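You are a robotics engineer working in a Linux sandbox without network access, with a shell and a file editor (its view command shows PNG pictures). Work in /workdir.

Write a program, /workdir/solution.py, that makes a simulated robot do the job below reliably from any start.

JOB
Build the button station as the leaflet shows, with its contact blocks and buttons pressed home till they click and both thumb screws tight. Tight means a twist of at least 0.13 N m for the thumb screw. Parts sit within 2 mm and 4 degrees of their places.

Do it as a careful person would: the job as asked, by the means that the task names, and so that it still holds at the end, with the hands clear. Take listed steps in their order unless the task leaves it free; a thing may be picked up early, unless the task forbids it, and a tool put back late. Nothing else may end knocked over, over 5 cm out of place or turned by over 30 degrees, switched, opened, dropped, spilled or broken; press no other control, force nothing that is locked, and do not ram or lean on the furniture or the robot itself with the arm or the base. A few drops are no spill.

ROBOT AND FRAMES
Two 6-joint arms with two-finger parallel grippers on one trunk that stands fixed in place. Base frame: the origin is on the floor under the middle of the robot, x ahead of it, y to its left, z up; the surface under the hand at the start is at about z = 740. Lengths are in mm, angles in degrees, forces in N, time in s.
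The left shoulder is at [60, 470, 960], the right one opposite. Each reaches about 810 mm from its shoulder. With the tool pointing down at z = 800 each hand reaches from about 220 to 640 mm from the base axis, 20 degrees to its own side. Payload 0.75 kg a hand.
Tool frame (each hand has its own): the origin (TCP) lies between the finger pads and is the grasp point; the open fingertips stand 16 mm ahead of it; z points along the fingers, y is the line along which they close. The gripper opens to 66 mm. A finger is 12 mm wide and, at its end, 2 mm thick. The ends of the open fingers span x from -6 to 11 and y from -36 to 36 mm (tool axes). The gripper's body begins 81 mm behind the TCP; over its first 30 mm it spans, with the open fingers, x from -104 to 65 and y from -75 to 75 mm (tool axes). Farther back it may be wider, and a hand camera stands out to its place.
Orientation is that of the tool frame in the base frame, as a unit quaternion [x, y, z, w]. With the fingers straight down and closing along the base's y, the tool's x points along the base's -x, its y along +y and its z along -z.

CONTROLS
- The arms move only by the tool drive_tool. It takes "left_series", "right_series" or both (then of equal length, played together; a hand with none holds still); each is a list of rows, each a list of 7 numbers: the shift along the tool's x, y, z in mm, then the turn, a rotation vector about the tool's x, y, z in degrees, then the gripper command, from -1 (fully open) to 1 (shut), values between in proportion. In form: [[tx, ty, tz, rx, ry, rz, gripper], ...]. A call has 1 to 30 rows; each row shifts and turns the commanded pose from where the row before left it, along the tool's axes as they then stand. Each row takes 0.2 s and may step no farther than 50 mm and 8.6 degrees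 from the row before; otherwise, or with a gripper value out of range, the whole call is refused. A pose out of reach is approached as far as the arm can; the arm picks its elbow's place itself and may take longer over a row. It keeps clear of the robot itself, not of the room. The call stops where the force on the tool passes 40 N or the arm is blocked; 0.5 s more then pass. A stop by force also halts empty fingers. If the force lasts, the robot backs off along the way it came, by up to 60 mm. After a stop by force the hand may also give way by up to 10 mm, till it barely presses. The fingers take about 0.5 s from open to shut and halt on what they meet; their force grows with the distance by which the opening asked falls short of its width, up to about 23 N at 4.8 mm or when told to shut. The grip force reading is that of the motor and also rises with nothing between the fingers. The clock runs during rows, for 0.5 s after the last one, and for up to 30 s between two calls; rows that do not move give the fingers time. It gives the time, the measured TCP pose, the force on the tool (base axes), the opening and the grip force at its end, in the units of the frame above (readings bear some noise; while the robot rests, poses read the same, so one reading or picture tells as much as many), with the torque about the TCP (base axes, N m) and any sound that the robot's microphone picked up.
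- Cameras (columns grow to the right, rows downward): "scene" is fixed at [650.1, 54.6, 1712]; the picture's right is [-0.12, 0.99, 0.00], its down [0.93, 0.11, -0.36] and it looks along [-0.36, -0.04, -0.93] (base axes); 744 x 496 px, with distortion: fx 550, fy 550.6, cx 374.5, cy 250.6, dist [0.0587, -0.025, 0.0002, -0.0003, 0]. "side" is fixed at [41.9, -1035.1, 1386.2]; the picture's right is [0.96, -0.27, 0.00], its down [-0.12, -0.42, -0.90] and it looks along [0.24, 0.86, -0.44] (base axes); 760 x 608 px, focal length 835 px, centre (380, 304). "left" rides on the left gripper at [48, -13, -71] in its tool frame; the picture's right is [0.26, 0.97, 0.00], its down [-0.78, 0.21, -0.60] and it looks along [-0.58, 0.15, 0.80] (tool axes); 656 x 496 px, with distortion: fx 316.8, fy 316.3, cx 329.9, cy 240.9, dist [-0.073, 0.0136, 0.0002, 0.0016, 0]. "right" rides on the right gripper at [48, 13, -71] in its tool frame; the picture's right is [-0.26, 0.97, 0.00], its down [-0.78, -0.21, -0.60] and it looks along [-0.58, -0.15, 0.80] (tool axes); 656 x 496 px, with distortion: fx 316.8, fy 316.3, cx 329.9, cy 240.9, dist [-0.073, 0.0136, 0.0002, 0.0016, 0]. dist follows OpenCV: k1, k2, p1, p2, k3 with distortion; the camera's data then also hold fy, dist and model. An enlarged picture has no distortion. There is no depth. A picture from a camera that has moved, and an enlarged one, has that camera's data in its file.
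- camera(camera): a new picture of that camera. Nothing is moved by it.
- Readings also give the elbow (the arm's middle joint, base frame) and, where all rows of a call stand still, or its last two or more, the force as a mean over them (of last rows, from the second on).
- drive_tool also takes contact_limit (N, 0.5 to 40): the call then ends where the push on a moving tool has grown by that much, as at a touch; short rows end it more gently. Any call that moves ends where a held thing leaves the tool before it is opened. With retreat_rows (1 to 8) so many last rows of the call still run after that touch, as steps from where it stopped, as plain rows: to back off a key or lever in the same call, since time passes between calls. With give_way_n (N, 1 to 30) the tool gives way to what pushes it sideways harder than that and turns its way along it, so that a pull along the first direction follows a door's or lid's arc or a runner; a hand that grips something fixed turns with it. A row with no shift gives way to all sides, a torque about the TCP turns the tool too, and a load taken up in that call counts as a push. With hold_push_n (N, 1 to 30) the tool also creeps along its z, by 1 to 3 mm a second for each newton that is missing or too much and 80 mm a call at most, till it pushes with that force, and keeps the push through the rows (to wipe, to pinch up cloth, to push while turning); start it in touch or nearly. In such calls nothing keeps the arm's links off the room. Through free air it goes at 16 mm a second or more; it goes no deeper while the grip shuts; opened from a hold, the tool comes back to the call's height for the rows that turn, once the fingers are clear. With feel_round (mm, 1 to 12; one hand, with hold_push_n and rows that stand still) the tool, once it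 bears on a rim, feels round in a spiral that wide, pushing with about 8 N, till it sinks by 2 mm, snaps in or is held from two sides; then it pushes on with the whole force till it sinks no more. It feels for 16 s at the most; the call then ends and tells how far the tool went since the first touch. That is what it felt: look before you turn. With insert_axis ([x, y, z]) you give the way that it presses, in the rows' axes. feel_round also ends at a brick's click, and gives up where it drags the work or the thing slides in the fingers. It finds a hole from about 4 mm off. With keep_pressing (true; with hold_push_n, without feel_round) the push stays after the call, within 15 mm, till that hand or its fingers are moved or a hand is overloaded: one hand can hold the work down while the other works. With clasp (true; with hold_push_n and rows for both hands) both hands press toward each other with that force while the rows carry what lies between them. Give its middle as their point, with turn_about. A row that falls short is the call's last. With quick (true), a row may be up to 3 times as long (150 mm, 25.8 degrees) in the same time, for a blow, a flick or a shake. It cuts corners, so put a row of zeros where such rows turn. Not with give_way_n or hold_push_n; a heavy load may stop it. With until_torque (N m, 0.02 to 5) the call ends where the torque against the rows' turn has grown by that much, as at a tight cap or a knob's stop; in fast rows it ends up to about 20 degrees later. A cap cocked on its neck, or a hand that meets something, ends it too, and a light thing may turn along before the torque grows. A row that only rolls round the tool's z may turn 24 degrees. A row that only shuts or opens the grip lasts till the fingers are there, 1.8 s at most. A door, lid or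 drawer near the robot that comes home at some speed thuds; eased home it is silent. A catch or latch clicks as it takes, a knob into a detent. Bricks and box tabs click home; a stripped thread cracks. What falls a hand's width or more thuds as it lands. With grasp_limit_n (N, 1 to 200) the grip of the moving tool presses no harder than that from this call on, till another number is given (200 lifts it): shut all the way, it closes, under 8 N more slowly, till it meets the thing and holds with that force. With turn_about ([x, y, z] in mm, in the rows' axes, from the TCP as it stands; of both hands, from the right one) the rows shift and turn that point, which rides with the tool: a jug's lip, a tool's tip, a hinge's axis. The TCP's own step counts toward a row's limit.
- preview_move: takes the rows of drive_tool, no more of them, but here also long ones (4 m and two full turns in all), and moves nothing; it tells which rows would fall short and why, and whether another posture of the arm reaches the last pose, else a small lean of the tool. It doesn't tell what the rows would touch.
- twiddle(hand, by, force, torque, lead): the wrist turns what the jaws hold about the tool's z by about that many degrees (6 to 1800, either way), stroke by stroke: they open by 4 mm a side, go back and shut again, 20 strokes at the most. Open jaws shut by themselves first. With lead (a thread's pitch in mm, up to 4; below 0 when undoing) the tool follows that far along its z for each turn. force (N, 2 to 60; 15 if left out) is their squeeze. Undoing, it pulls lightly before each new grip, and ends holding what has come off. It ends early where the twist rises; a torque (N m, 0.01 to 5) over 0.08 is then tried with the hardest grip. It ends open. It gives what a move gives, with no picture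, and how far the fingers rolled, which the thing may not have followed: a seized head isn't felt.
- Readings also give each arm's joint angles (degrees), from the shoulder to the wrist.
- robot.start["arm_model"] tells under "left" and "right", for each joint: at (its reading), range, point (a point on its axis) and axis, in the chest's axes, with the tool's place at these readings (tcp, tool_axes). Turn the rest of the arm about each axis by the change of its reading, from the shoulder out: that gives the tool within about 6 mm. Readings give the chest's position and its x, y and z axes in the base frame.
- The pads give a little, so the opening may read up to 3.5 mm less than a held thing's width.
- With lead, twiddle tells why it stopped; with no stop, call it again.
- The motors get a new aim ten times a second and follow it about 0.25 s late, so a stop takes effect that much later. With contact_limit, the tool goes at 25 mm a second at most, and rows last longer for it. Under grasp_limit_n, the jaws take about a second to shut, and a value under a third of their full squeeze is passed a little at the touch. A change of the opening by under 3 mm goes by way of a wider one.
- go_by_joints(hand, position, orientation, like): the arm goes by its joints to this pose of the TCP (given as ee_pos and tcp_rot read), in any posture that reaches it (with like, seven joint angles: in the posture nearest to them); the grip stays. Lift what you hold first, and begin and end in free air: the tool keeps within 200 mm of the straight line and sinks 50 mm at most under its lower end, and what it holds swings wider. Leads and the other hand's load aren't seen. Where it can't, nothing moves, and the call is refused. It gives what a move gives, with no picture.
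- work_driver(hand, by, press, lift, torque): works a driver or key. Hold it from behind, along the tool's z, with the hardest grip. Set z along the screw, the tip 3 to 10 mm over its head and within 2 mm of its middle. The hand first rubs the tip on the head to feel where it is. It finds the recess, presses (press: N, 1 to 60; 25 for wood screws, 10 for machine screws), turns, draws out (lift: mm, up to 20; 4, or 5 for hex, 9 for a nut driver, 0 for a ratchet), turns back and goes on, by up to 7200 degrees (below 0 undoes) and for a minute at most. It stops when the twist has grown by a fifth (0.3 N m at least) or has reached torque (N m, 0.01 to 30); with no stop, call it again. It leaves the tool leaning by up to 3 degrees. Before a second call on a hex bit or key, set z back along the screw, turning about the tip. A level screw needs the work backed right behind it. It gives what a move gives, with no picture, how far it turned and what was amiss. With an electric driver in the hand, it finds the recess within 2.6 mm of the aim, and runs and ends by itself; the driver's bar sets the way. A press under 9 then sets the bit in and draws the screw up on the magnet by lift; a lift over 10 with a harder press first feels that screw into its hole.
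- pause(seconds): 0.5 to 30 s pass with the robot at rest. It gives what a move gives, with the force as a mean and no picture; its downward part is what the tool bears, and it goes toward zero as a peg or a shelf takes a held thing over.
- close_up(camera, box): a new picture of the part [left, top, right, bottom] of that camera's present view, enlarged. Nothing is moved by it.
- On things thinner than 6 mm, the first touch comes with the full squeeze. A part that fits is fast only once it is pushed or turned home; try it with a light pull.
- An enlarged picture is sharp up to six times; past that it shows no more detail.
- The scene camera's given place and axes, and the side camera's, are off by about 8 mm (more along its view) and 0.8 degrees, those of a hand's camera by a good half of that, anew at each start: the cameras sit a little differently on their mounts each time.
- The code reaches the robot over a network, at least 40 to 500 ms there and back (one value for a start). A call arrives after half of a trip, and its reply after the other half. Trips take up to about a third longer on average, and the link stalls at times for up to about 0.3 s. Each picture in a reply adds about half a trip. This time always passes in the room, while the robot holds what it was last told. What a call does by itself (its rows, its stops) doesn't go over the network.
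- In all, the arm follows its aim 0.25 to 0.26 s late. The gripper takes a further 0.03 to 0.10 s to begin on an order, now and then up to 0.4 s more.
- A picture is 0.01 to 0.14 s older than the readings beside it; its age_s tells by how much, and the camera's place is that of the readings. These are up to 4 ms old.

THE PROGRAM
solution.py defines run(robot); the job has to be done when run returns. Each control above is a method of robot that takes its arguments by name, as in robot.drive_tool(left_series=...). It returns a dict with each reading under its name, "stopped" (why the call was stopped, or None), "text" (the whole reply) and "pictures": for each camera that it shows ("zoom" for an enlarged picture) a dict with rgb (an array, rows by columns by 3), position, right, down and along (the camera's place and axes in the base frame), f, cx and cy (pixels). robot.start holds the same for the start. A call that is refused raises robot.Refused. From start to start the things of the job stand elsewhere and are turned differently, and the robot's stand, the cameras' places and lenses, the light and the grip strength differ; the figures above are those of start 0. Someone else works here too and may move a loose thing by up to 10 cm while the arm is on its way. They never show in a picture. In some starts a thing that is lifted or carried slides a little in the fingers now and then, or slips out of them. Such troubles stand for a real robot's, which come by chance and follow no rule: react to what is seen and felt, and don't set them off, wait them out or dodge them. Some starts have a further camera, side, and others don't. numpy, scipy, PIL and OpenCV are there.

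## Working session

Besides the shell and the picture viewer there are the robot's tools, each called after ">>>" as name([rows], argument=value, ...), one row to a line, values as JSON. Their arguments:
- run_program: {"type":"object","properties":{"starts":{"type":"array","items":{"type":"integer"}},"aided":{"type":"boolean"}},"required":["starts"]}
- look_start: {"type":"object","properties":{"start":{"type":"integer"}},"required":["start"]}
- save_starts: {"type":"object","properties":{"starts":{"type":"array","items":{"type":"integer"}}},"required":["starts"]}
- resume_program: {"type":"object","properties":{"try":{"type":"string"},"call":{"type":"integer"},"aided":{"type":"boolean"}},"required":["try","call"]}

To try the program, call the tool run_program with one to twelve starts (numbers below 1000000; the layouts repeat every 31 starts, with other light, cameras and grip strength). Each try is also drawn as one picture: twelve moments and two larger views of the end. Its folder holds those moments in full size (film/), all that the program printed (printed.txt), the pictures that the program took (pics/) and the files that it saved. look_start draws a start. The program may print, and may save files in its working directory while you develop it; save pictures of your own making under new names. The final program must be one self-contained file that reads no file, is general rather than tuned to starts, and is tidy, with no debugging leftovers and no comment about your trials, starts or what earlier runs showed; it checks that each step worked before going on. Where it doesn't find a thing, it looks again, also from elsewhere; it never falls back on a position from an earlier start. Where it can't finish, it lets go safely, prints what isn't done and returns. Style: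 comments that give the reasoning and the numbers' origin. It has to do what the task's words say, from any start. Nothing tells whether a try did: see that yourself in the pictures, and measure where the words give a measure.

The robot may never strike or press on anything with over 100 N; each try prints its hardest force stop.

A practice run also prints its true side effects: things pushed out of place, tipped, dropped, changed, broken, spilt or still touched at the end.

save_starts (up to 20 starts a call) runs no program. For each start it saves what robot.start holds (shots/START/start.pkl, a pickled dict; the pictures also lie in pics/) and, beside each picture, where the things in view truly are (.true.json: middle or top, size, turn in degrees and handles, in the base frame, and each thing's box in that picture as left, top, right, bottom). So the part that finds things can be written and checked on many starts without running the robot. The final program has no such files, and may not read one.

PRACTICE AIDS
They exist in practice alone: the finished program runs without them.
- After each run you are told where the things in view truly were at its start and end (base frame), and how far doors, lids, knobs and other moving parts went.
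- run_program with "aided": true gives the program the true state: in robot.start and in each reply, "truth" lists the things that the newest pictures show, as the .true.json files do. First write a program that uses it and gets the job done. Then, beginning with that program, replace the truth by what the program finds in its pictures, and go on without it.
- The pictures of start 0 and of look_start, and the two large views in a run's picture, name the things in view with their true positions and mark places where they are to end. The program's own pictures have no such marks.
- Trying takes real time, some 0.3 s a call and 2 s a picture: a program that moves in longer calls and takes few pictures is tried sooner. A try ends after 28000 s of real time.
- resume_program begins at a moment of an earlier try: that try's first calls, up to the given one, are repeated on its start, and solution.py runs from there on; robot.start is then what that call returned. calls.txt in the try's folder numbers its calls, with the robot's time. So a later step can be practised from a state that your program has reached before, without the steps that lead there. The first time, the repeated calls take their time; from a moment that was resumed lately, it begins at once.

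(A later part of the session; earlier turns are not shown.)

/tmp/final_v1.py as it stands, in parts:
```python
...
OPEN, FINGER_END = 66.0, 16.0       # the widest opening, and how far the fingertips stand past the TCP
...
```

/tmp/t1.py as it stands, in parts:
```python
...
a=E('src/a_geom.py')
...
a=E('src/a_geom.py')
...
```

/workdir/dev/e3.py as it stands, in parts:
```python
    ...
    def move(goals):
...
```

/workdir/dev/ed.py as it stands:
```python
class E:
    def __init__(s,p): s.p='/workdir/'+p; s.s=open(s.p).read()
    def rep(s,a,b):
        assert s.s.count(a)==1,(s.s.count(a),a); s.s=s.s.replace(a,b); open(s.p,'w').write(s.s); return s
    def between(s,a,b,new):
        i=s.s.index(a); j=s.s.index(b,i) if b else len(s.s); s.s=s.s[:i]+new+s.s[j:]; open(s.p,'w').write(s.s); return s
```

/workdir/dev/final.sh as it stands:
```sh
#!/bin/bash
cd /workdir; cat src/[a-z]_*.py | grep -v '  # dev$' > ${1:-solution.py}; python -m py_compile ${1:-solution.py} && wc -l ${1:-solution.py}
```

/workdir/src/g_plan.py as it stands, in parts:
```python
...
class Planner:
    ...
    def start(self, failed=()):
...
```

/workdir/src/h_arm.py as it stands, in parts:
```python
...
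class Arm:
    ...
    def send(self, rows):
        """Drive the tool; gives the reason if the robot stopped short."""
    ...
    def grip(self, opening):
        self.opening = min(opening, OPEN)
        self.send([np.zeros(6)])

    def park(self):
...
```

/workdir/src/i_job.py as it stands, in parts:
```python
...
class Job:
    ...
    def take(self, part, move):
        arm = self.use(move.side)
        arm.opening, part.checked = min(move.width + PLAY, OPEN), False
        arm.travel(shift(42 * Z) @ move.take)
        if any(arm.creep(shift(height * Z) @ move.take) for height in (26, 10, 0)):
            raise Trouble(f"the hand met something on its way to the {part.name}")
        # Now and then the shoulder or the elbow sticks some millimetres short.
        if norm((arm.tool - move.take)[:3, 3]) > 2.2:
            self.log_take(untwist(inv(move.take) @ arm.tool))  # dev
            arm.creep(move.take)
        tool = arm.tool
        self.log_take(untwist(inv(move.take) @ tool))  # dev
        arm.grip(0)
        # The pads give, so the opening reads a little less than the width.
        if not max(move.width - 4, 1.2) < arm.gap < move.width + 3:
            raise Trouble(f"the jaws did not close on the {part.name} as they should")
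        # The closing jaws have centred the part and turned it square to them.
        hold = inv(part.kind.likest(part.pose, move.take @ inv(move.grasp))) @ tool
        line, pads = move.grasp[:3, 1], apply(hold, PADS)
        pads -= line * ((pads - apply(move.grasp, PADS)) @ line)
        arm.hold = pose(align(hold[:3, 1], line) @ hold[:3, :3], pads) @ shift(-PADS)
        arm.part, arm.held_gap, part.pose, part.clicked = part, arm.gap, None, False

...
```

>>> run_program(starts=[248,249,250,251,252,253,254,255,256,257,258,259])

```text
start 248: the program ran to its end; ended at 827 s after 555 calls; force stops 0; side effects: none; picture: runs/035_start248/film.png
truly, at the start (base frame, mm): station cover middle [480.0, -30.0, 767.0], turned -90.0 degrees; white contact block middle [292.0, 372.0, 755.0], turned 10.0 degrees; green contact block middle [289.0, 313.0, 755.0], turned -179.0 degrees; blue contact block middle [447.0, 268.0, 764.0], turned 100.0 degrees; red contact block middle [511.0, 204.0, 764.0], turned 135.0 degrees; white button middle [465.0, -303.0, 763.0], turned 114.0 degrees; green button middle [306.0, -263.0, 763.0], turned 178.0 degrees; blue button middle [517.0, -255.0, 763.0], turned -60.0 degrees; red button middle [403.0, -257.0, 767.0], turned 111.0 degrees; thumb screw middle [415.0, -48.0, 759.0], turned 90.0 degrees; thumb screw middle [601.0, 57.0, 750.0], turned -1.0 degrees; station base middle [345.0, -21.0, 760.0], turned -90.0 degrees; station kit board middle [405.0, -30.0, 767.0], turned -90.0 degrees; button station leaflet middle [708.0, -2.0, 873.0], turned -90.0 degrees
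truly, at the end (base frame, mm): station cover middle [346.0, -31.0, 783.0], turned -90.0 degrees; white contact block middle [346.0, 32.0, 768.0], turned -90.0 degrees; green contact block middle [346.0, -10.0, 768.0], turned -90.0 degrees; blue contact block middle [346.0, -52.0, 768.0], turned 91.0 degrees; red contact block middle [346.0, -94.0, 768.0], turned 90.0 degrees; white button middle [346.0, 32.0, 801.0], turned -110.0 degrees; green button middle [346.0, -10.0, 801.0], turned 147.0 degrees; blue button middle [346.0, -52.0, 801.0], turned -173.0 degrees; red button middle [346.0, -94.0, 805.0], turned -18.0 degrees; thumb screw middle [346.0, -132.0, 788.0], turned 103.0 degrees; thumb screw middle [346.0, 70.0, 788.0], turned -78.0 degrees
The button station is built.

start 249: the program ran to its end; ended at 1026 s after 598 calls; force stops 0; side effects: none; picture: runs/035_start249/film.png
truly, at the start (base frame, mm): station cover middle [585.0, 8.0, 767.0], turned -112.0 degrees; white contact block middle [405.0, 276.0, 764.0], turned 12.0 degrees; green contact block middle [517.0, 239.0, 764.0], turned -159.0 degrees; blue contact block middle [382.0, 165.0, 764.0], turned 177.0 degrees; red contact block middle [389.0, -28.0, 764.0], turned -169.0 degrees; white button middle [563.0, -249.0, 763.0], turned -164.0 degrees; green button middle [400.0, -155.0, 763.0], turned -151.0 degrees; blue button middle [303.0, -281.0, 754.0], turned -77.0 degrees; red button middle [490.0, -264.0, 767.0], turned 56.0 degrees; thumb screw middle [630.0, 171.0, 759.0], turned -38.0 degrees; thumb screw middle [612.0, -205.0, 759.0], turned -175.0 degrees; station base middle [445.0, 29.0, 760.0], turned -90.0 degrees; station kit board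 middle [505.0, 20.0, 767.0], turned -90.0 degrees
truly, at the end (base frame, mm): station cover middle [445.0, 20.0, 783.0], turned -90.0 degrees; white contact block middle [445.0, 83.0, 768.0], turned -90.0 degrees; green contact block middle [445.0, 41.0, 768.0], turned 90.0 degrees; blue contact block middle [445.0, -1.0, 768.0], turned -90.0 degrees; red contact block middle [445.0, -43.0, 768.0], turned 90.0 degrees; white button middle [445.0, 83.0, 801.0], turned 116.0 degrees; green button middle [445.0, 41.0, 801.0], turned 44.0 degrees; blue button middle [445.0, -1.0, 801.0], turned 10.0 degrees; red button middle [445.0, -43.0, 805.0], turned 103.0 degrees; thumb screw middle [445.0, 121.0, 788.0], turned -42.0 degrees; thumb screw middle [445.0, -81.0, 788.0], turned 121.0 degrees
The button station is built.

start 250: the program ran to its end; ended at 930 s after 648 calls; force stops 0; side effects: none; picture: runs/035_start250/film.png
truly, at the start (base frame, mm): station cover middle [580.0, 70.0, 767.0], turned -90.0 degrees; white contact block middle [424.0, 381.0, 764.0], turned 37.0 degrees; green contact block middle [344.0, 144.0, 749.0], turned -152.0 degrees; blue contact block middle [533.0, 389.0, 764.0], turned 131.0 degrees; red contact block middle [547.0, 244.0, 764.0], turned 54.0 degrees; white button middle [527.0, -247.0, 763.0], turned 36.0 degrees; green button middle [385.0, -241.0, 763.0], turned -107.0 degrees; blue button middle [515.0, -89.0, 763.0], turned -109.0 degrees; red button middle [398.0, -155.0, 767.0], turned -90.0 degrees; thumb screw middle [608.0, 275.0, 759.0], turned 46.0 degrees; thumb screw middle [380.0, -114.0, 778.0], turned -55.0 degrees; station base middle [445.0, 79.0, 760.0],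 turned -90.0 degrees; station kit board middle [505.0, 70.0, 767.0], turned -90.0 degrees
truly, at the end (base frame, mm): station cover middle [443.0, 70.0, 783.0], turned -90.0 degrees; white contact block middle [443.0, 133.0, 768.0], turned -90.0 degrees; green contact block middle [443.0, 91.0, 768.0], turned 90.0 degrees; blue contact block middle [443.0, 49.0, 768.0], turned -91.0 degrees; red contact block middle [443.0, 7.0, 768.0], turned 90.0 degrees; white button middle [444.0, 133.0, 801.0], turned 5.0 degrees; green button middle [443.0, 91.0, 801.0], turned -168.0 degrees; blue button middle [443.0, 49.0, 801.0], turned -46.0 degrees; red button middle [443.0, 7.0, 805.0], turned 47.0 degrees; thumb screw middle [444.0, 171.0, 788.0], turned -100.0 degrees; thumb screw middle [443.0, -31.0, 788.0], turned -11.0 degrees
Setback: the second thumb screw has slid in the jaws.
The button station is built.

start 251: the program ran to its end; ended at 1034 s after 599 calls; force stops 0; side effects: none; picture: runs/035_start251/film.png
truly, at the start (base frame, mm): station cover middle [530.0, -30.0, 767.0], turned -90.0 degrees; white contact block middle [303.0, 302.0, 755.0], turned -59.0 degrees; green contact block middle [293.0, -107.0, 755.0], turned -81.0 degrees; blue contact block middle [610.0, 67.0, 760.0], turned -100.0 degrees; red contact block middle [523.0, 182.0, 764.0], turned 106.0 degrees; white button middle [592.0, -283.0, 763.0], turned -2.0 degrees; green button middle [398.0, -257.0, 763.0], turned 138.0 degrees; blue button middle [471.0, -224.0, 763.0], turned -56.0 degrees; red button middle [395.0, -183.0, 767.0], turned 33.0 degrees; thumb screw middle [418.0, 130.0, 759.0], turned -38.0 degrees; thumb screw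 middle [339.0, -235.0, 759.0], turned 51.0 degrees; station base middle [395.0, -21.0, 760.0], turned -90.0 degrees; station kit board middle [455.0, -30.0, 767.0], turned -90.0 degrees; button station leaflet middle [765.0, -5.0, 873.0], turned -82.0 degrees
truly, at the end (base frame, mm): station cover middle [394.0, -32.0, 783.0], turned -90.0 degrees; white contact block middle [394.0, 32.0, 768.0], turned 90.0 degrees; green contact block middle [394.0, -10.0, 768.0], turned 90.0 degrees; blue contact block middle [394.0, -52.0, 768.0], turned 90.0 degrees; red contact block middle [394.0, -94.0, 768.0], turned 90.0 degrees; white button middle [394.0, 31.0, 801.0], turned 118.0 degrees; green button middle [394.0, -11.0, 801.0], turned 18.0 degrees; blue button middle [394.0, -53.0, 801.0], turned -139.0 degrees; red button middle [394.0, -95.0, 805.0], turned -27.0 degrees; thumb screw middle [394.0, 70.0, 788.0], turned -93.0 degrees; thumb screw middle [394.0, -132.0, 788.0], turned 64.0 degrees
Setback: the first thumb screw has missed its hole.
The button station is built.

start 252: the program ran to its end; ended at 898 s after 653 calls; force stops 0; side effects: none; picture: runs/035_start252/film.png
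truly, at the start (base frame, mm): station cover middle [530.0, -80.0, 767.0], turned -90.0 degrees; white contact block middle [297.0, 178.0, 760.0], turned 75.0 degrees; green contact block middle [319.0, 303.0, 755.0], turned -7.0 degrees; blue contact block middle [589.0, -48.0, 764.0], turned -139.0 degrees; red contact block middle [547.0, 130.0, 764.0], turned -179.0 degrees; white button middle [289.0, -115.0, 754.0], turned -47.0 degrees; green button middle [378.0, -394.0, 763.0], turned 80.0 degrees; blue button middle [318.0, -302.0, 763.0], turned -83.0 degrees; red button middle [392.0, -478.0, 758.0], turned -18.0 degrees; thumb screw middle [444.0, 313.0, 747.0], turned 78.0 degrees; thumb screw middle [568.0, -367.0, 756.0], turned -88.0 degrees; station base middle [395.0, -71.0, 760.0], turned -90.0 degrees; station kit board middle [455.0, -80.0, 767.0], turned -90.0 degrees; button station leaflet middle [766.0, -12.0, 873.0], turned -94.0 degrees
truly, at the end (base frame, mm): station cover middle [394.0, -81.0, 783.0], turned -90.0 degrees; white contact block middle [394.0, -18.0, 768.0], turned -90.0 degrees; green contact block middle [394.0, -60.0, 768.0], turned -90.0 degrees; blue contact block middle [394.0, -102.0, 768.0], turned -90.0 degrees; red contact block middle [394.0, -144.0, 768.0], turned 90.0 degrees; white button middle [395.0, -18.0, 801.0], turned -15.0 degrees; green button middle [395.0, -60.0, 801.0], turned 20.0 degrees; blue button middle [394.0, -102.0, 801.0], turned 170.0 degrees; red button middle [394.0, -144.0, 805.0], turned -109.0 degrees; thumb screw middle [394.0, 20.0, 788.0], turned -27.0 degrees; thumb screw middle [394.0, -182.0, 788.0], turned 53.0 degrees
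Setback: the second thumb screw has missed its hole.
The button station is built.

start 253: the program ran to its end; ended at 910 s after 612 calls; force stops 0; side effects: none; picture: runs/035_start253/film.png
truly, at the start (base frame, mm): station cover middle [522.0, 38.0, 767.0], turned 100.0 degrees; white contact block middle [409.0, 290.0, 764.0], turned -164.0 degrees; green contact block middle [451.0, 378.0, 755.0], turned -17.0 degrees; blue contact block middle [317.0, 375.0, 749.0], turned -69.0 degrees; red contact block middle [293.0, 274.0, 749.0], turned -32.0 degrees; white button middle [531.0, -111.0, 763.0], turned -14.0 degrees; green button middle [299.0, -378.0, 754.0], turned -57.0 degrees; blue button middle [591.0, -227.0, 763.0], turned 0.0 degrees; red button middle [390.0, -178.0, 767.0], turned 146.0 degrees; thumb screw middle [556.0, 319.0, 759.0], turned 140.0 degrees; thumb screw middle [623.0, 81.0, 750.0], turned -161.0 degrees; station base middle [395.0, 29.0, 760.0], turned -90.0 degrees; station kit board middle [455.0, 20.0, 767.0], turned -90.0 degrees; button station leaflet middle [735.0, -6.0, 873.0], turned -91.0 degrees
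truly, at the end (base frame, mm): station cover middle [394.0, 18.0, 783.0], turned -90.0 degrees; white contact block middle [394.0, 81.0, 768.0], turned 90.0 degrees; green contact block middle [393.0, 39.0, 768.0], turned -90.0 degrees; blue contact block middle [393.0, -3.0, 768.0], turned 90.0 degrees; red contact block middle [393.0, -45.0, 768.0], turned 90.0 degrees; white button middle [394.0, 81.0, 801.0], turned 67.0 degrees; green button middle [394.0, 39.0, 801.0], turned -5.0 degrees; blue button middle [394.0, -3.0, 801.0], turned 46.0 degrees; red button middle [394.0, -45.0, 805.0], turned 53.0 degrees; thumb screw middle [394.0, 119.0, 788.0], turned -38.0 degrees; thumb screw middle [393.0, -83.0, 788.0], turned -11.0 degrees
Setback: the second thumb screw has missed its hole.
The button station is built.

start 254: the program ran to its end; ended at 1089 s after 633 calls; force stops 1, the hardest at 40 N; side effects: none; picture: runs/035_start254/film.png
truly, at the start (base frame, mm): station cover middle [530.0, 20.0, 767.0], turned -90.0 degrees; white contact block middle [278.0, 231.0, 749.0], turned 8.0 degrees; green contact block middle [306.0, 173.0, 762.0], turned 62.0 degrees; blue contact block middle [428.0, 395.0, 755.0], turned 22.0 degrees; red contact block middle [282.0, 50.0, 749.0], turned -77.0 degrees; white button middle [569.0, -267.0, 763.0], turned -54.0 degrees; green button middle [457.0, 24.0, 763.0], turned -159.0 degrees; blue button middle [353.0, -272.0, 763.0], turned 135.0 degrees; red button middle [377.0, -165.0, 767.0], turned 8.0 degrees; thumb screw middle [528.0, 286.0, 759.0], turned 158.0 degrees; thumb screw middle [462.0, -19.0, 759.0], turned -13.0 degrees; station base middle [395.0,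 29.0, 760.0], turned -90.0 degrees; station kit board middle [455.0, 20.0, 767.0], turned -90.0 degrees
truly, at the end (base frame, mm): station cover middle [396.0, 19.0, 783.0], turned -90.0 degrees; white contact block middle [396.0, 82.0, 768.0], turned 90.0 degrees; green contact block middle [396.0, 40.0, 768.0], turned 90.0 degrees; blue contact block middle [396.0, -2.0, 768.0], turned -90.0 degrees; red contact block middle [396.0, -44.0, 768.0], turned -90.0 degrees; white button middle [396.0, 82.0, 801.0], turned -69.0 degrees; green button middle [396.0, 40.0, 801.0], turned 66.0 degrees; blue button middle [396.0, -2.0, 801.0], turned -129.0 degrees; red button middle [395.0, -44.0, 805.0], turned -60.0 degrees; thumb screw middle [396.0, 120.0, 788.0], turned -130.0 degrees; thumb screw middle [395.0, -82.0, 788.0], turned 98.0 degrees
Setback: the green contact block has left the jaws.
The button station is built.

start 255: the program ran to its end; ended at 887 s after 630 calls; force stops 0; side effects: none; picture: runs/035_start255/film.png
truly, at the start (base frame, mm): station cover middle [507.0, -7.0, 767.0], turned -80.0 degrees; white contact block middle [325.0, 14.0, 764.0], turned 123.0 degrees; green contact block middle [333.0, 273.0, 764.0], turned -2.0 degrees; blue contact block middle [385.0, 280.0, 764.0], turned 59.0 degrees; red contact block middle [518.0, 346.0, 755.0], turned 175.0 degrees; white button middle [331.0, -212.0, 763.0], turned 54.0 degrees; green button middle [533.0, -271.0, 763.0], turned 171.0 degrees; blue button middle [546.0, -319.0, 763.0], turned 103.0 degrees; red button middle [490.0, -375.0, 756.0], turned 165.0 degrees; thumb screw middle [600.0, 64.0, 751.0], turned 145.0 degrees; thumb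 screw middle [401.0, -469.0, 750.0], turned -161.0 degrees; station base middle [395.0, -21.0, 760.0], turned -90.0 degrees; station kit board middle [455.0, -30.0, 767.0], turned -90.0 degrees
truly, at the end (base frame, mm): station cover middle [396.0, -31.0, 783.0], turned -90.0 degrees; white contact block middle [396.0, 32.0, 768.0], turned 90.0 degrees; green contact block middle [396.0, -10.0, 768.0], turned 90.0 degrees; blue contact block middle [396.0, -52.0, 768.0], turned -89.0 degrees; red contact block middle [396.0, -94.0, 768.0], turned 90.0 degrees; white button middle [396.0, 32.0, 801.0], turned 88.0 degrees; green button middle [396.0, -10.0, 801.0], turned -77.0 degrees; blue button middle [396.0, -52.0, 801.0], turned 116.0 degrees; red button middle [396.0, -94.0, 805.0], turned 113.0 degrees; thumb screw middle [396.0, 70.0, 788.0], turned 47.0 degrees; thumb screw middle [396.0, -132.0, 788.0], turned -173.0 degrees
Setback: the white contact block has slid in the jaws.
Setback: the white button has slid in the jaws.
Setback: the white button has slid in the jaws.
The button station is built.

start 256: the program ran to its end; ended at 1087 s after 728 calls; force stops 0; side effects: none; picture: runs/035_start256/film.png
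truly, at the start (base frame, mm): station cover middle [525.0, 37.0, 767.0], turned -101.0 degrees; white contact block middle [363.0, 272.0, 764.0], turned 133.0 degrees; green contact block middle [336.0, 149.0, 764.0], turned 135.0 degrees; blue contact block middle [520.0, 205.0, 764.0], turned 95.0 degrees; red contact block middle [422.0, 321.0, 764.0], turned -41.0 degrees; white button middle [486.0, -116.0, 763.0], turned -58.0 degrees; green button middle [401.0, -352.0, 754.0], turned 14.0 degrees; blue button middle [415.0, -293.0, 763.0], turned 60.0 degrees; red button middle [519.0, -184.0, 767.0], turned -69.0 degrees; thumb screw middle [263.0, 22.0, 747.0], turned -144.0 degrees; thumb screw middle [501.0, -285.0, 759.0], turned 161.0 degrees; station base middle [395.0, 29.0, 760.0], turned -90.0 degrees; station kit board middle [455.0, 20.0, 767.0], turned -90.0 degrees
truly, at the end (base frame, mm): station cover middle [393.0, 20.0, 783.0], turned -90.0 degrees; white contact block middle [394.0, 84.0, 768.0], turned 90.0 degrees; green contact block middle [394.0, 42.0, 768.0], turned 90.0 degrees; blue contact block middle [393.0, 0.0, 768.0], turned 90.0 degrees; red contact block middle [393.0, -42.0, 768.0], turned -90.0 degrees; white button middle [393.0, 83.0, 801.0], turned -78.0 degrees; green button middle [393.0, 41.0, 801.0], turned 173.0 degrees; blue button middle [393.0, -1.0, 801.0], turned 172.0 degrees; red button middle [393.0, -43.0, 805.0], turned 49.0 degrees; thumb screw middle [394.0, 122.0, 788.0], turned -90.0 degrees; thumb screw middle [393.0, -80.0, 788.0], turned 53.0 degrees
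Setback: the white button has slid in the jaws.
The button station is built.

start 257: the program ran to its end; ended at 1075 s after 756 calls; force stops 0; side effects: none; picture: runs/035_start257/film.png
truly, at the start (base frame, mm): station cover middle [549.0, -153.0, 767.0], turned 107.0 degrees; white contact block middle [404.0, 116.0, 764.0], turned 9.0 degrees; green contact block middle [355.0, 127.0, 764.0], turned 176.0 degrees; blue contact block middle [560.0, 164.0, 764.0], turned -123.0 degrees; red contact block middle [310.0, 229.0, 749.0], turned 166.0 degrees; white button middle [286.0, -16.0, 754.0], turned 74.0 degrees; green button middle [247.0, -317.0, 754.0], turned 155.0 degrees; blue button middle [457.0, -196.0, 763.0], turned -101.0 degrees; red button middle [334.0, -260.0, 767.0], turned 96.0 degrees; thumb screw middle [528.0, 14.0, 759.0], turned -124.0 degrees; thumb screw middle [462.0, -527.0, 747.0], turned -124.0 degrees; station base middle [395.0, -121.0, 760.0], turned -90.0 degrees; station kit board middle [455.0, -130.0, 767.0], turned -90.0 degrees
truly, at the end (base frame, mm): station cover middle [396.0, -131.0, 783.0], turned -90.0 degrees; white contact block middle [396.0, -68.0, 768.0], turned 90.0 degrees; green contact block middle [395.0, -110.0, 768.0], turned -90.0 degrees; blue contact block middle [395.0, -152.0, 768.0], turned 89.0 degrees; red contact block middle [395.0, -194.0, 768.0], turned -91.0 degrees; white button middle [396.0, -68.0, 801.0], turned 118.0 degrees; green button middle [396.0, -110.0, 801.0], turned 117.0 degrees; blue button middle [396.0, -152.0, 801.0], turned -87.0 degrees; red button middle [395.0, -194.0, 805.0], turned -17.0 degrees; thumb screw middle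 [396.0, -30.0, 788.0], turned -70.0 degrees; thumb screw middle [395.0, -232.0, 788.0], turned 126.0 degrees
Setback: the red button has slid in the jaws.
The button station is built.

start 258: the program ran to its end; ended at 1051 s after 558 calls; force stops 0; side effects: none; picture: runs/035_start258/film.png
truly, at the start (base frame, mm): station cover middle [530.0, 120.0, 767.0], turned -90.0 degrees; white contact block middle [360.0, 432.0, 764.0], turned 2.0 degrees; green contact block middle [594.0, 200.0, 764.0], turned 170.0 degrees; blue contact block middle [433.0, 308.0, 764.0], turned -45.0 degrees; red contact block middle [456.0, 205.0, 764.0], turned -147.0 degrees; white button middle [465.0, 103.0, 763.0], turned -96.0 degrees; green button middle [332.0, -81.0, 763.0], turned -54.0 degrees; blue button middle [391.0, -213.0, 754.0], turned -83.0 degrees; red button middle [387.0, -147.0, 767.0], turned 125.0 degrees; thumb screw middle [466.0, 40.0, 759.0], turned 120.0 degrees; thumb screw middle [320.0, 69.0, 752.0], turned -62.0 degrees; station base middle [395.0, 129.0, 760.0], turned -90.0 degrees; station kit board middle [455.0, 120.0, 767.0], turned -90.0 degrees
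truly, at the end (base frame, mm): station cover middle [395.0, 121.0, 783.0], turned -90.0 degrees; white contact block middle [394.0, 183.0, 768.0], turned -90.0 degrees; green contact block middle [395.0, 141.0, 768.0], turned 89.0 degrees; blue contact block middle [395.0, 99.0, 768.0], turned -90.0 degrees; red contact block middle [395.0, 57.0, 768.0], turned 90.0 degrees; white button middle [395.0, 184.0, 801.0], turned -90.0 degrees; green button middle [395.0, 142.0, 801.0], turned -159.0 degrees; blue button middle [395.0, 100.0, 801.0], turned -124.0 degrees; red button middle [395.0, 58.0, 805.0], turned -92.0 degrees; thumb screw middle [394.0, 221.0, 788.0], turned -41.0 degrees; thumb screw middle [395.0, 19.0, 788.0], turned 112.0 degrees
The button station is built.

start 259: the program ran to its end; ended at 987 s after 649 calls; force stops 0; side effects: none; picture: runs/035_start259/film.png
truly, at the start (base frame, mm): station cover middle [530.0, -80.0, 767.0], turned -90.0 degrees; white contact block middle [388.0, 142.0, 764.0], turned 98.0 degrees; green contact block middle [553.0, 134.0, 764.0], turned -112.0 degrees; blue contact block middle [629.0, 76.0, 749.0], turned 43.0 degrees; red contact block middle [332.0, 193.0, 764.0], turned 135.0 degrees; white button middle [309.0, -423.0, 754.0], turned 11.0 degrees; green button middle [500.0, -389.0, 763.0], turned -24.0 degrees; blue button middle [589.0, -285.0, 763.0], turned 82.0 degrees; red button middle [437.0, -513.0, 756.0], turned -49.0 degrees; thumb screw middle [290.0, 74.0, 769.0], turned -82.0 degrees; thumb screw middle [573.0, -340.0, 759.0], turned -1.0 degrees; station base middle [395.0, -71.0, 760.0], turned -90.0 degrees; station kit board middle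 [455.0, -80.0, 767.0], turned -90.0 degrees; button station leaflet middle [773.0, -53.0, 873.0], turned -90.0 degrees
truly, at the end (base frame, mm): station cover middle [395.0, -79.0, 783.0], turned -90.0 degrees; white contact block middle [396.0, -16.0, 768.0], turned -90.0 degrees; green contact block middle [395.0, -58.0, 768.0], turned -90.0 degrees; blue contact block middle [395.0, -100.0, 768.0], turned 90.0 degrees; red contact block middle [395.0, -142.0, 768.0], turned 90.0 degrees; white button middle [396.0, -16.0, 801.0], turned 100.0 degrees; green button middle [395.0, -58.0, 801.0], turned -68.0 degrees; blue button middle [395.0, -100.0, 801.0], turned -46.0 degrees; red button middle [395.0, -142.0, 805.0], turned 110.0 degrees; thumb screw middle [396.0, 22.0, 788.0], turned 150.0 degrees; thumb screw middle [395.0, -180.0, 788.0], turned 145.0 degrees
The button station is built.
```

View /workdir/runs/035_start254/film.png

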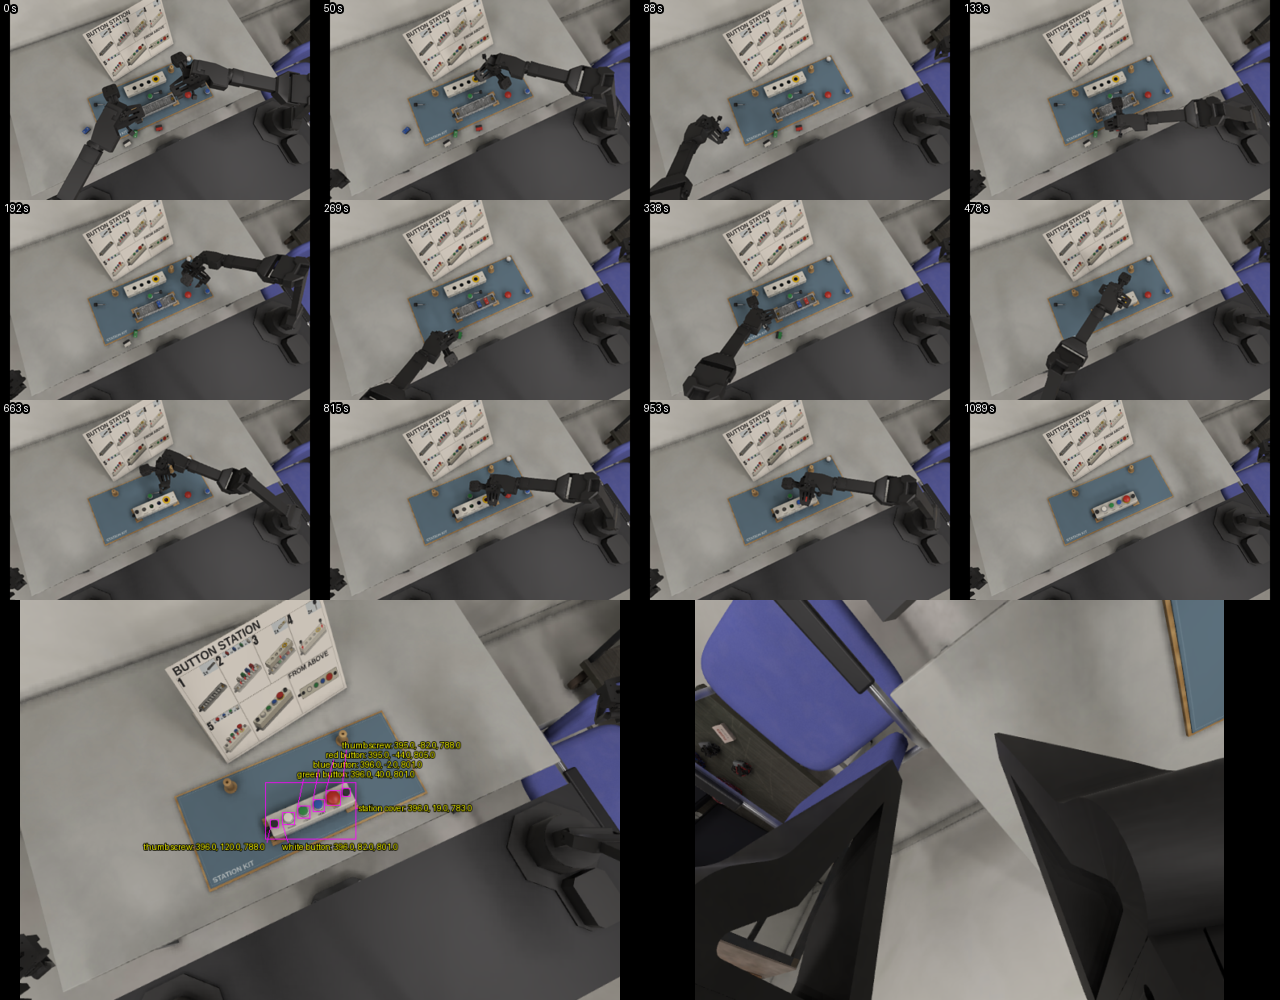

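```bash
cd /workdir; ls runs/035_start254; cat runs/035_start254/printed.txt; head -5 runs/035_start254/calls.txt | cut -c1-300; grep -n -i 'stop\|force\|left the\|thud' runs/035_start254/calls.txt | cut -c1-260 | head; df -h /workdir | tail -1
```

```text
calls.txt
film
film.png
pics
printed.txt
solution.py
Setback: the green contact block has left the jaws.
The button station is built.
1 2.3 s go_by_joints
2 4.8 s go_by_joints
3 5.0 s camera
4 13.8 s drive_tool
5 14.1 s camera
/dev/vda        252G  2.8G   79G   4% /
```

```bash
cd /workdir/runs/035_start254; awk '$2>235 && $2<420' calls.txt | awk '{printf "%s:%s:%s ", $1,$2,substr($4,1,3)}'; echo; ls pics | grep png | sed -n 30,90p | tr '\n' ' '; ls film; cat pics/$(ls pics | grep json | sed -n 50p) | head -c 700
```

```text
99:235.3:dri 100:236.4:dri 101:237.6:dri 102:238.9:dri 103:239.9:dri 104:241.6:dri 105:242.8:dri 106:245.0:dri 107:245.9:go_ 108:250.5:dri 109:250.8:cam 110:251.5:clo 111:254.1:clo 112:255.8:clo 113:256.1:clo 114:256.4:clo 115:257.4:clo 116:258.4:clo 117:258.8:clo 118:269.0:dri 119:269.2:cam 120:280.3:dri 121:281.6:dri 122:283.0:dri 123:284.2:dri 124:285.9:dri 125:292.7:dri 126:292.9:cam 127:295.0:dri 128:295.9:dri 129:297.1:dri 130:298.7:dri 131:303.9:dri 132:304.1:cam 133:308.9:dri 134:310.1:dri 135:311.4:dri 136:312.6:dri 137:314.4:dri 138:321.2:dri 139:323.3:dri 140:323.6:cam 141:325.6:dri 142:326.7:dri 143:327.9:dri 144:329.4:dri 145:333.7:dri 146:333.9:cam 147:335.8:dri 148:337.1:dri 149:338.5:dri 150:339.6:dri 151:340.8:dri 152:343.6:dri 153:343.9:cam 154:345.6:dri 155:345.8:cam 156:347.5:dri 157:347.7:cam 158:351.7:dri 159:352.9:dri 160:354.1:dri 161:355.6:dri 162:367.7:dri 163:367.9:cam 164:374.6:dri 165:375.9:dri 166:377.1:dri 167:378.3:dri 168:379.5:dri 169:385.1:dri 170:385.3:cam 171:387.3:dri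 172:388.3:dri 173:389.4:dri 174:391.0:dri 175:397.5:dri 176:397.7:cam 177:402.5:dri 178:403.6:dri 179:405.0:dri 180:406.1:dri 181:407.8:dri 182:414.6:dri 183:416.7:dri 184:416.9:cam 185:418.9:dri 186:419.9:dri 
111_right.png 113_right.png 122_left.png 135_scene.png 136_zoom.png 137_zoom.png 138_zoom.png 139_zoom.png 140_zoom.png 141_zoom.png 142_zoom.png 143_zoom.png 146_left.png 154_left.png 161_left.png 170_left.png 176_left.png 184_left.png 186_left.png 188_left.png 195_left.png 202_left.png 209_left.png 218_left.png 224_left.png 232_left.png 234_left.png 240_left.png 249_left.png 251_left.png 253_left.png 259_left.png 261_left.png 270_left.png 272_left.png 275_left.png 277_left.png 279_left.png 285_left.png 288_left.png 295_left.png 301_left.png 307_left.png 314_left.png 323_left.png 325_left.png 347_left.png 397_right.png 404_right.png 406_right.png 408_right.png 410_right.png 412_right.png 418_right.png 422_right.png 424_right.png 426_right.png 432_right.png 434_right.png 436_right.png 438_right.png 00_0s.png
01_50s.png
02_88s.png
03_133s.png
04_192s.png
05_269s.png
06_338s.png
07_478s.png
08_663s.png
09_815s.png
10_953s.png
11_1089s.png
{"position": [368.4, 125.2, 875.6], "right": [-0.2926, -0.9539, -0.0665], "down": [-0.6239, 0.1377, 0.7693], "along": [-0.7247, 0.2666, -0.6354], "f": 316.8, "cx": 329.9, "cy": 240.9, "fy": 316.3, "dist": [-0.073, 0.0136, 0.0002, 0.0016, 0], "model": "radial", "age_s": 0.116}
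```

```bash
cd /workdir; cat > solution.py <<'EOF'
def run(robot):
    print(robot.start["text"])
EOF
cat > /tmp/m.py <<'EOF'
import cv2,numpy as np
ims=[cv2.imread(f'/workdir/runs/035_start254/pics/{n}_left.png') for n in (122,146)]
cv2.imwrite('/workdir/view/a.png',np.hstack(ims))
EOF
python /tmp/m.py
```

```text
(no output)
```

>>> resume_program(try="035_start254", call=103)

```text
start 254: the program ran to its end; ended at 240 s after 0 calls; force stops 1, the hardest at 40 N; side effects: bs block green is still touched; picture: runs/036_start254/film.png
truly, at the start (base frame, mm): station cover middle [530.0, 20.0, 767.0], turned -90.0 degrees; white contact block middle [278.0, 231.0, 749.0], turned 8.0 degrees; green contact block middle [306.0, 173.0, 762.0], turned 62.0 degrees; blue contact block middle [428.0, 395.0, 755.0], turned 22.0 degrees; red contact block middle [282.0, 50.0, 749.0], turned -77.0 degrees; white button middle [569.0, -267.0, 763.0], turned -54.0 degrees; green button middle [457.0, 24.0, 763.0], turned -159.0 degrees; blue button middle [353.0, -272.0, 763.0], turned 135.0 degrees; red button middle [377.0, -165.0, 767.0], turned 8.0 degrees; thumb screw middle [528.0, 286.0, 759.0], turned 158.0 degrees; thumb screw middle [462.0, -19.0, 759.0], turned -13.0 degrees; station base middle [395.0, 29.0, 760.0], turned -90.0 degrees; station kit board middle [455.0, 20.0, 767.0], turned -90.0 degrees
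truly, at the end (base frame, mm): station cover middle [530.0, 20.0, 767.0], turned -90.0 degrees; white contact block middle [278.0, 231.0, 749.0], turned 8.0 degrees; green contact block middle [302.0, 176.0, 761.0], turned 86.0 degrees; blue contact block middle [395.0, -2.0, 768.0], turned -90.0 degrees; red contact block middle [395.0, -44.0, 768.0], turned -90.0 degrees; white button middle [569.0, -267.0, 763.0], turned -54.0 degrees; green button middle [457.0, 24.0, 763.0], turned -159.0 degrees; blue button middle [353.0, -272.0, 763.0], turned 135.0 degrees; red button middle [377.0, -165.0, 767.0], turned 8.0 degrees; thumb screw middle [528.0, 286.0, 759.0], turned 158.0 degrees; thumb screw middle [463.0, -19.0, 759.0], turned -13.0 degrees; station base middle [395.0, 28.0, 760.0], turned -90.0 degrees; station kit board middle [455.0, 20.0, 767.0], turned -90.0 degrees
clock: 239.9
left_ee_pos: [299.0, 166.4, 782.0]
left_tcp_rot: [0.229, 0.952, 0.083, 0.184]
left_force: [-3.2, 3.7, 8.9]
left_mean force: [-4.55, -5.85, 3.64]
left_torque: [0.05, -0.06, 0.04]
left_finger_gap: 19.6
left_grip_force: 33.2
left_joint angles: [63.1, 24.7, 0.0, 119.0, -39.8, 36.4, 68.7]
left_elbow: [145.2, 311.5, 1208.3]
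right_ee_pos: [255.3, -560.8, 1086.8]
right_tcp_rot: [0.21, 0.978, -0.007, 0.003]
right_force: [0.3, -0.5, 1.6]
right_mean force: [0.66, 0.03, 0.37]
right_torque: [0.07, 0.11, 0.0]
right_finger_gap: 28.9
right_grip_force: 0.1
right_joint angles: [-24.3, -27.3, 0.0, 111.0, -0.7, 95.8, -0.3]
right_elbow: [-17.1, -433.8, 1252.8]
left joints allow a turn about the tool's z of: [110.0, -100.0]
chest position: [-0.0, -0.0, 959.9]
chest axes: [[1.0, 0.0, 0.0002], [0.0, 1.0, 0.0], [-0.0002, 0.0, 1.0]]
stops so far: 1, the hardest at 40 N
stopped in row 1 (left hand): the force on the tool passed its limit at 40 N (the readings are from after the stop); the commanded pose is now the measured one
```

View /workdir/view/a.png

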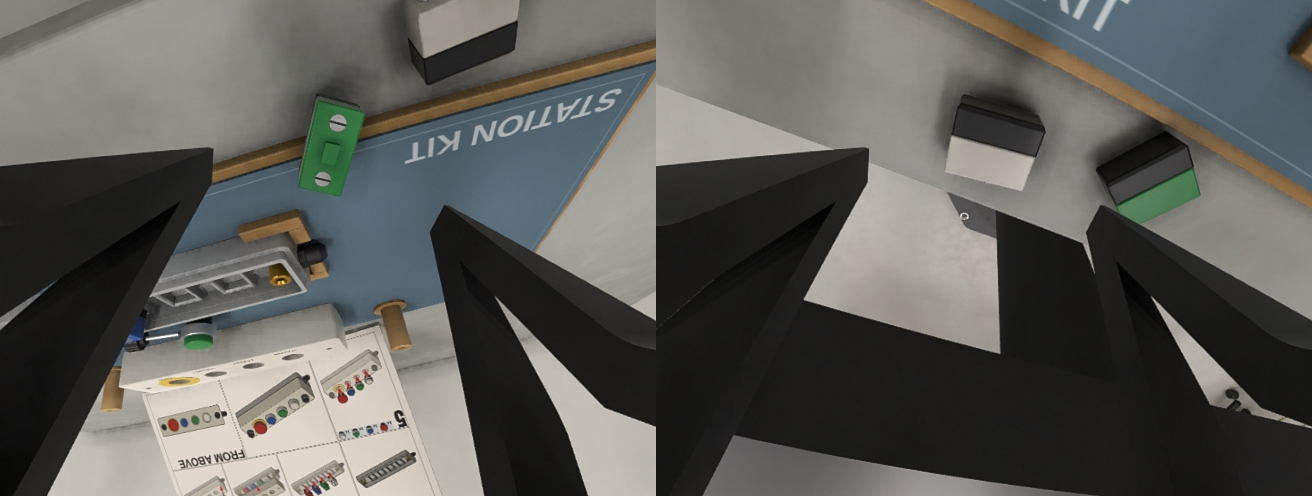

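```bash
cd /workdir; export OMP_NUM_THREADS=1; cat > /tmp/t3.py <<'EOF'
exec(open('/workdir/dev/ed.py').read())
E('src/h_arm.py').rep('''        self.opening = min(opening, OPEN)
        self.send([np.zeros(6)])
''','''        self.opening = min(opening, OPEN)
        return self.send([np.zeros(6)])
''')
E('src/i_job.py').rep('''        arm.grip(0)
        # The pads give, so the opening reads a little less than the width.
        if not max(move.width - 4, 1.2) < arm.gap < move.width + 3:
''','''        # A stop by force leaves the hold in doubt. The pads give, so the opening reads a little low.
        if arm.grip(0) or not max(move.width - 4, 1.2) < arm.gap < move.width + 3:
''')
EOF
python /tmp/t3.py; bash dev/final.sh; diff /tmp/final_v1.py solution.py; cp solution.py /tmp/final_v2.py; md5sum solution.py
```

```text
2343 solution.py
1665c1665
<         self.send([np.zeros(6)])
---
>         return self.send([np.zeros(6)])
1905,1907c1905,1906
<         arm.grip(0)
<         # The pads give, so the opening reads a little less than the width.
<         if not max(move.width - 4, 1.2) < arm.gap < move.width + 3:
---
>         # A stop by force leaves the hold in doubt. The pads give, so the opening reads a little low.
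>         if arm.grip(0) or not max(move.width - 4, 1.2) < arm.gap < move.width + 3:
3c92ab13de05a6d9b8b24c10bb35e47d  solution.py
```

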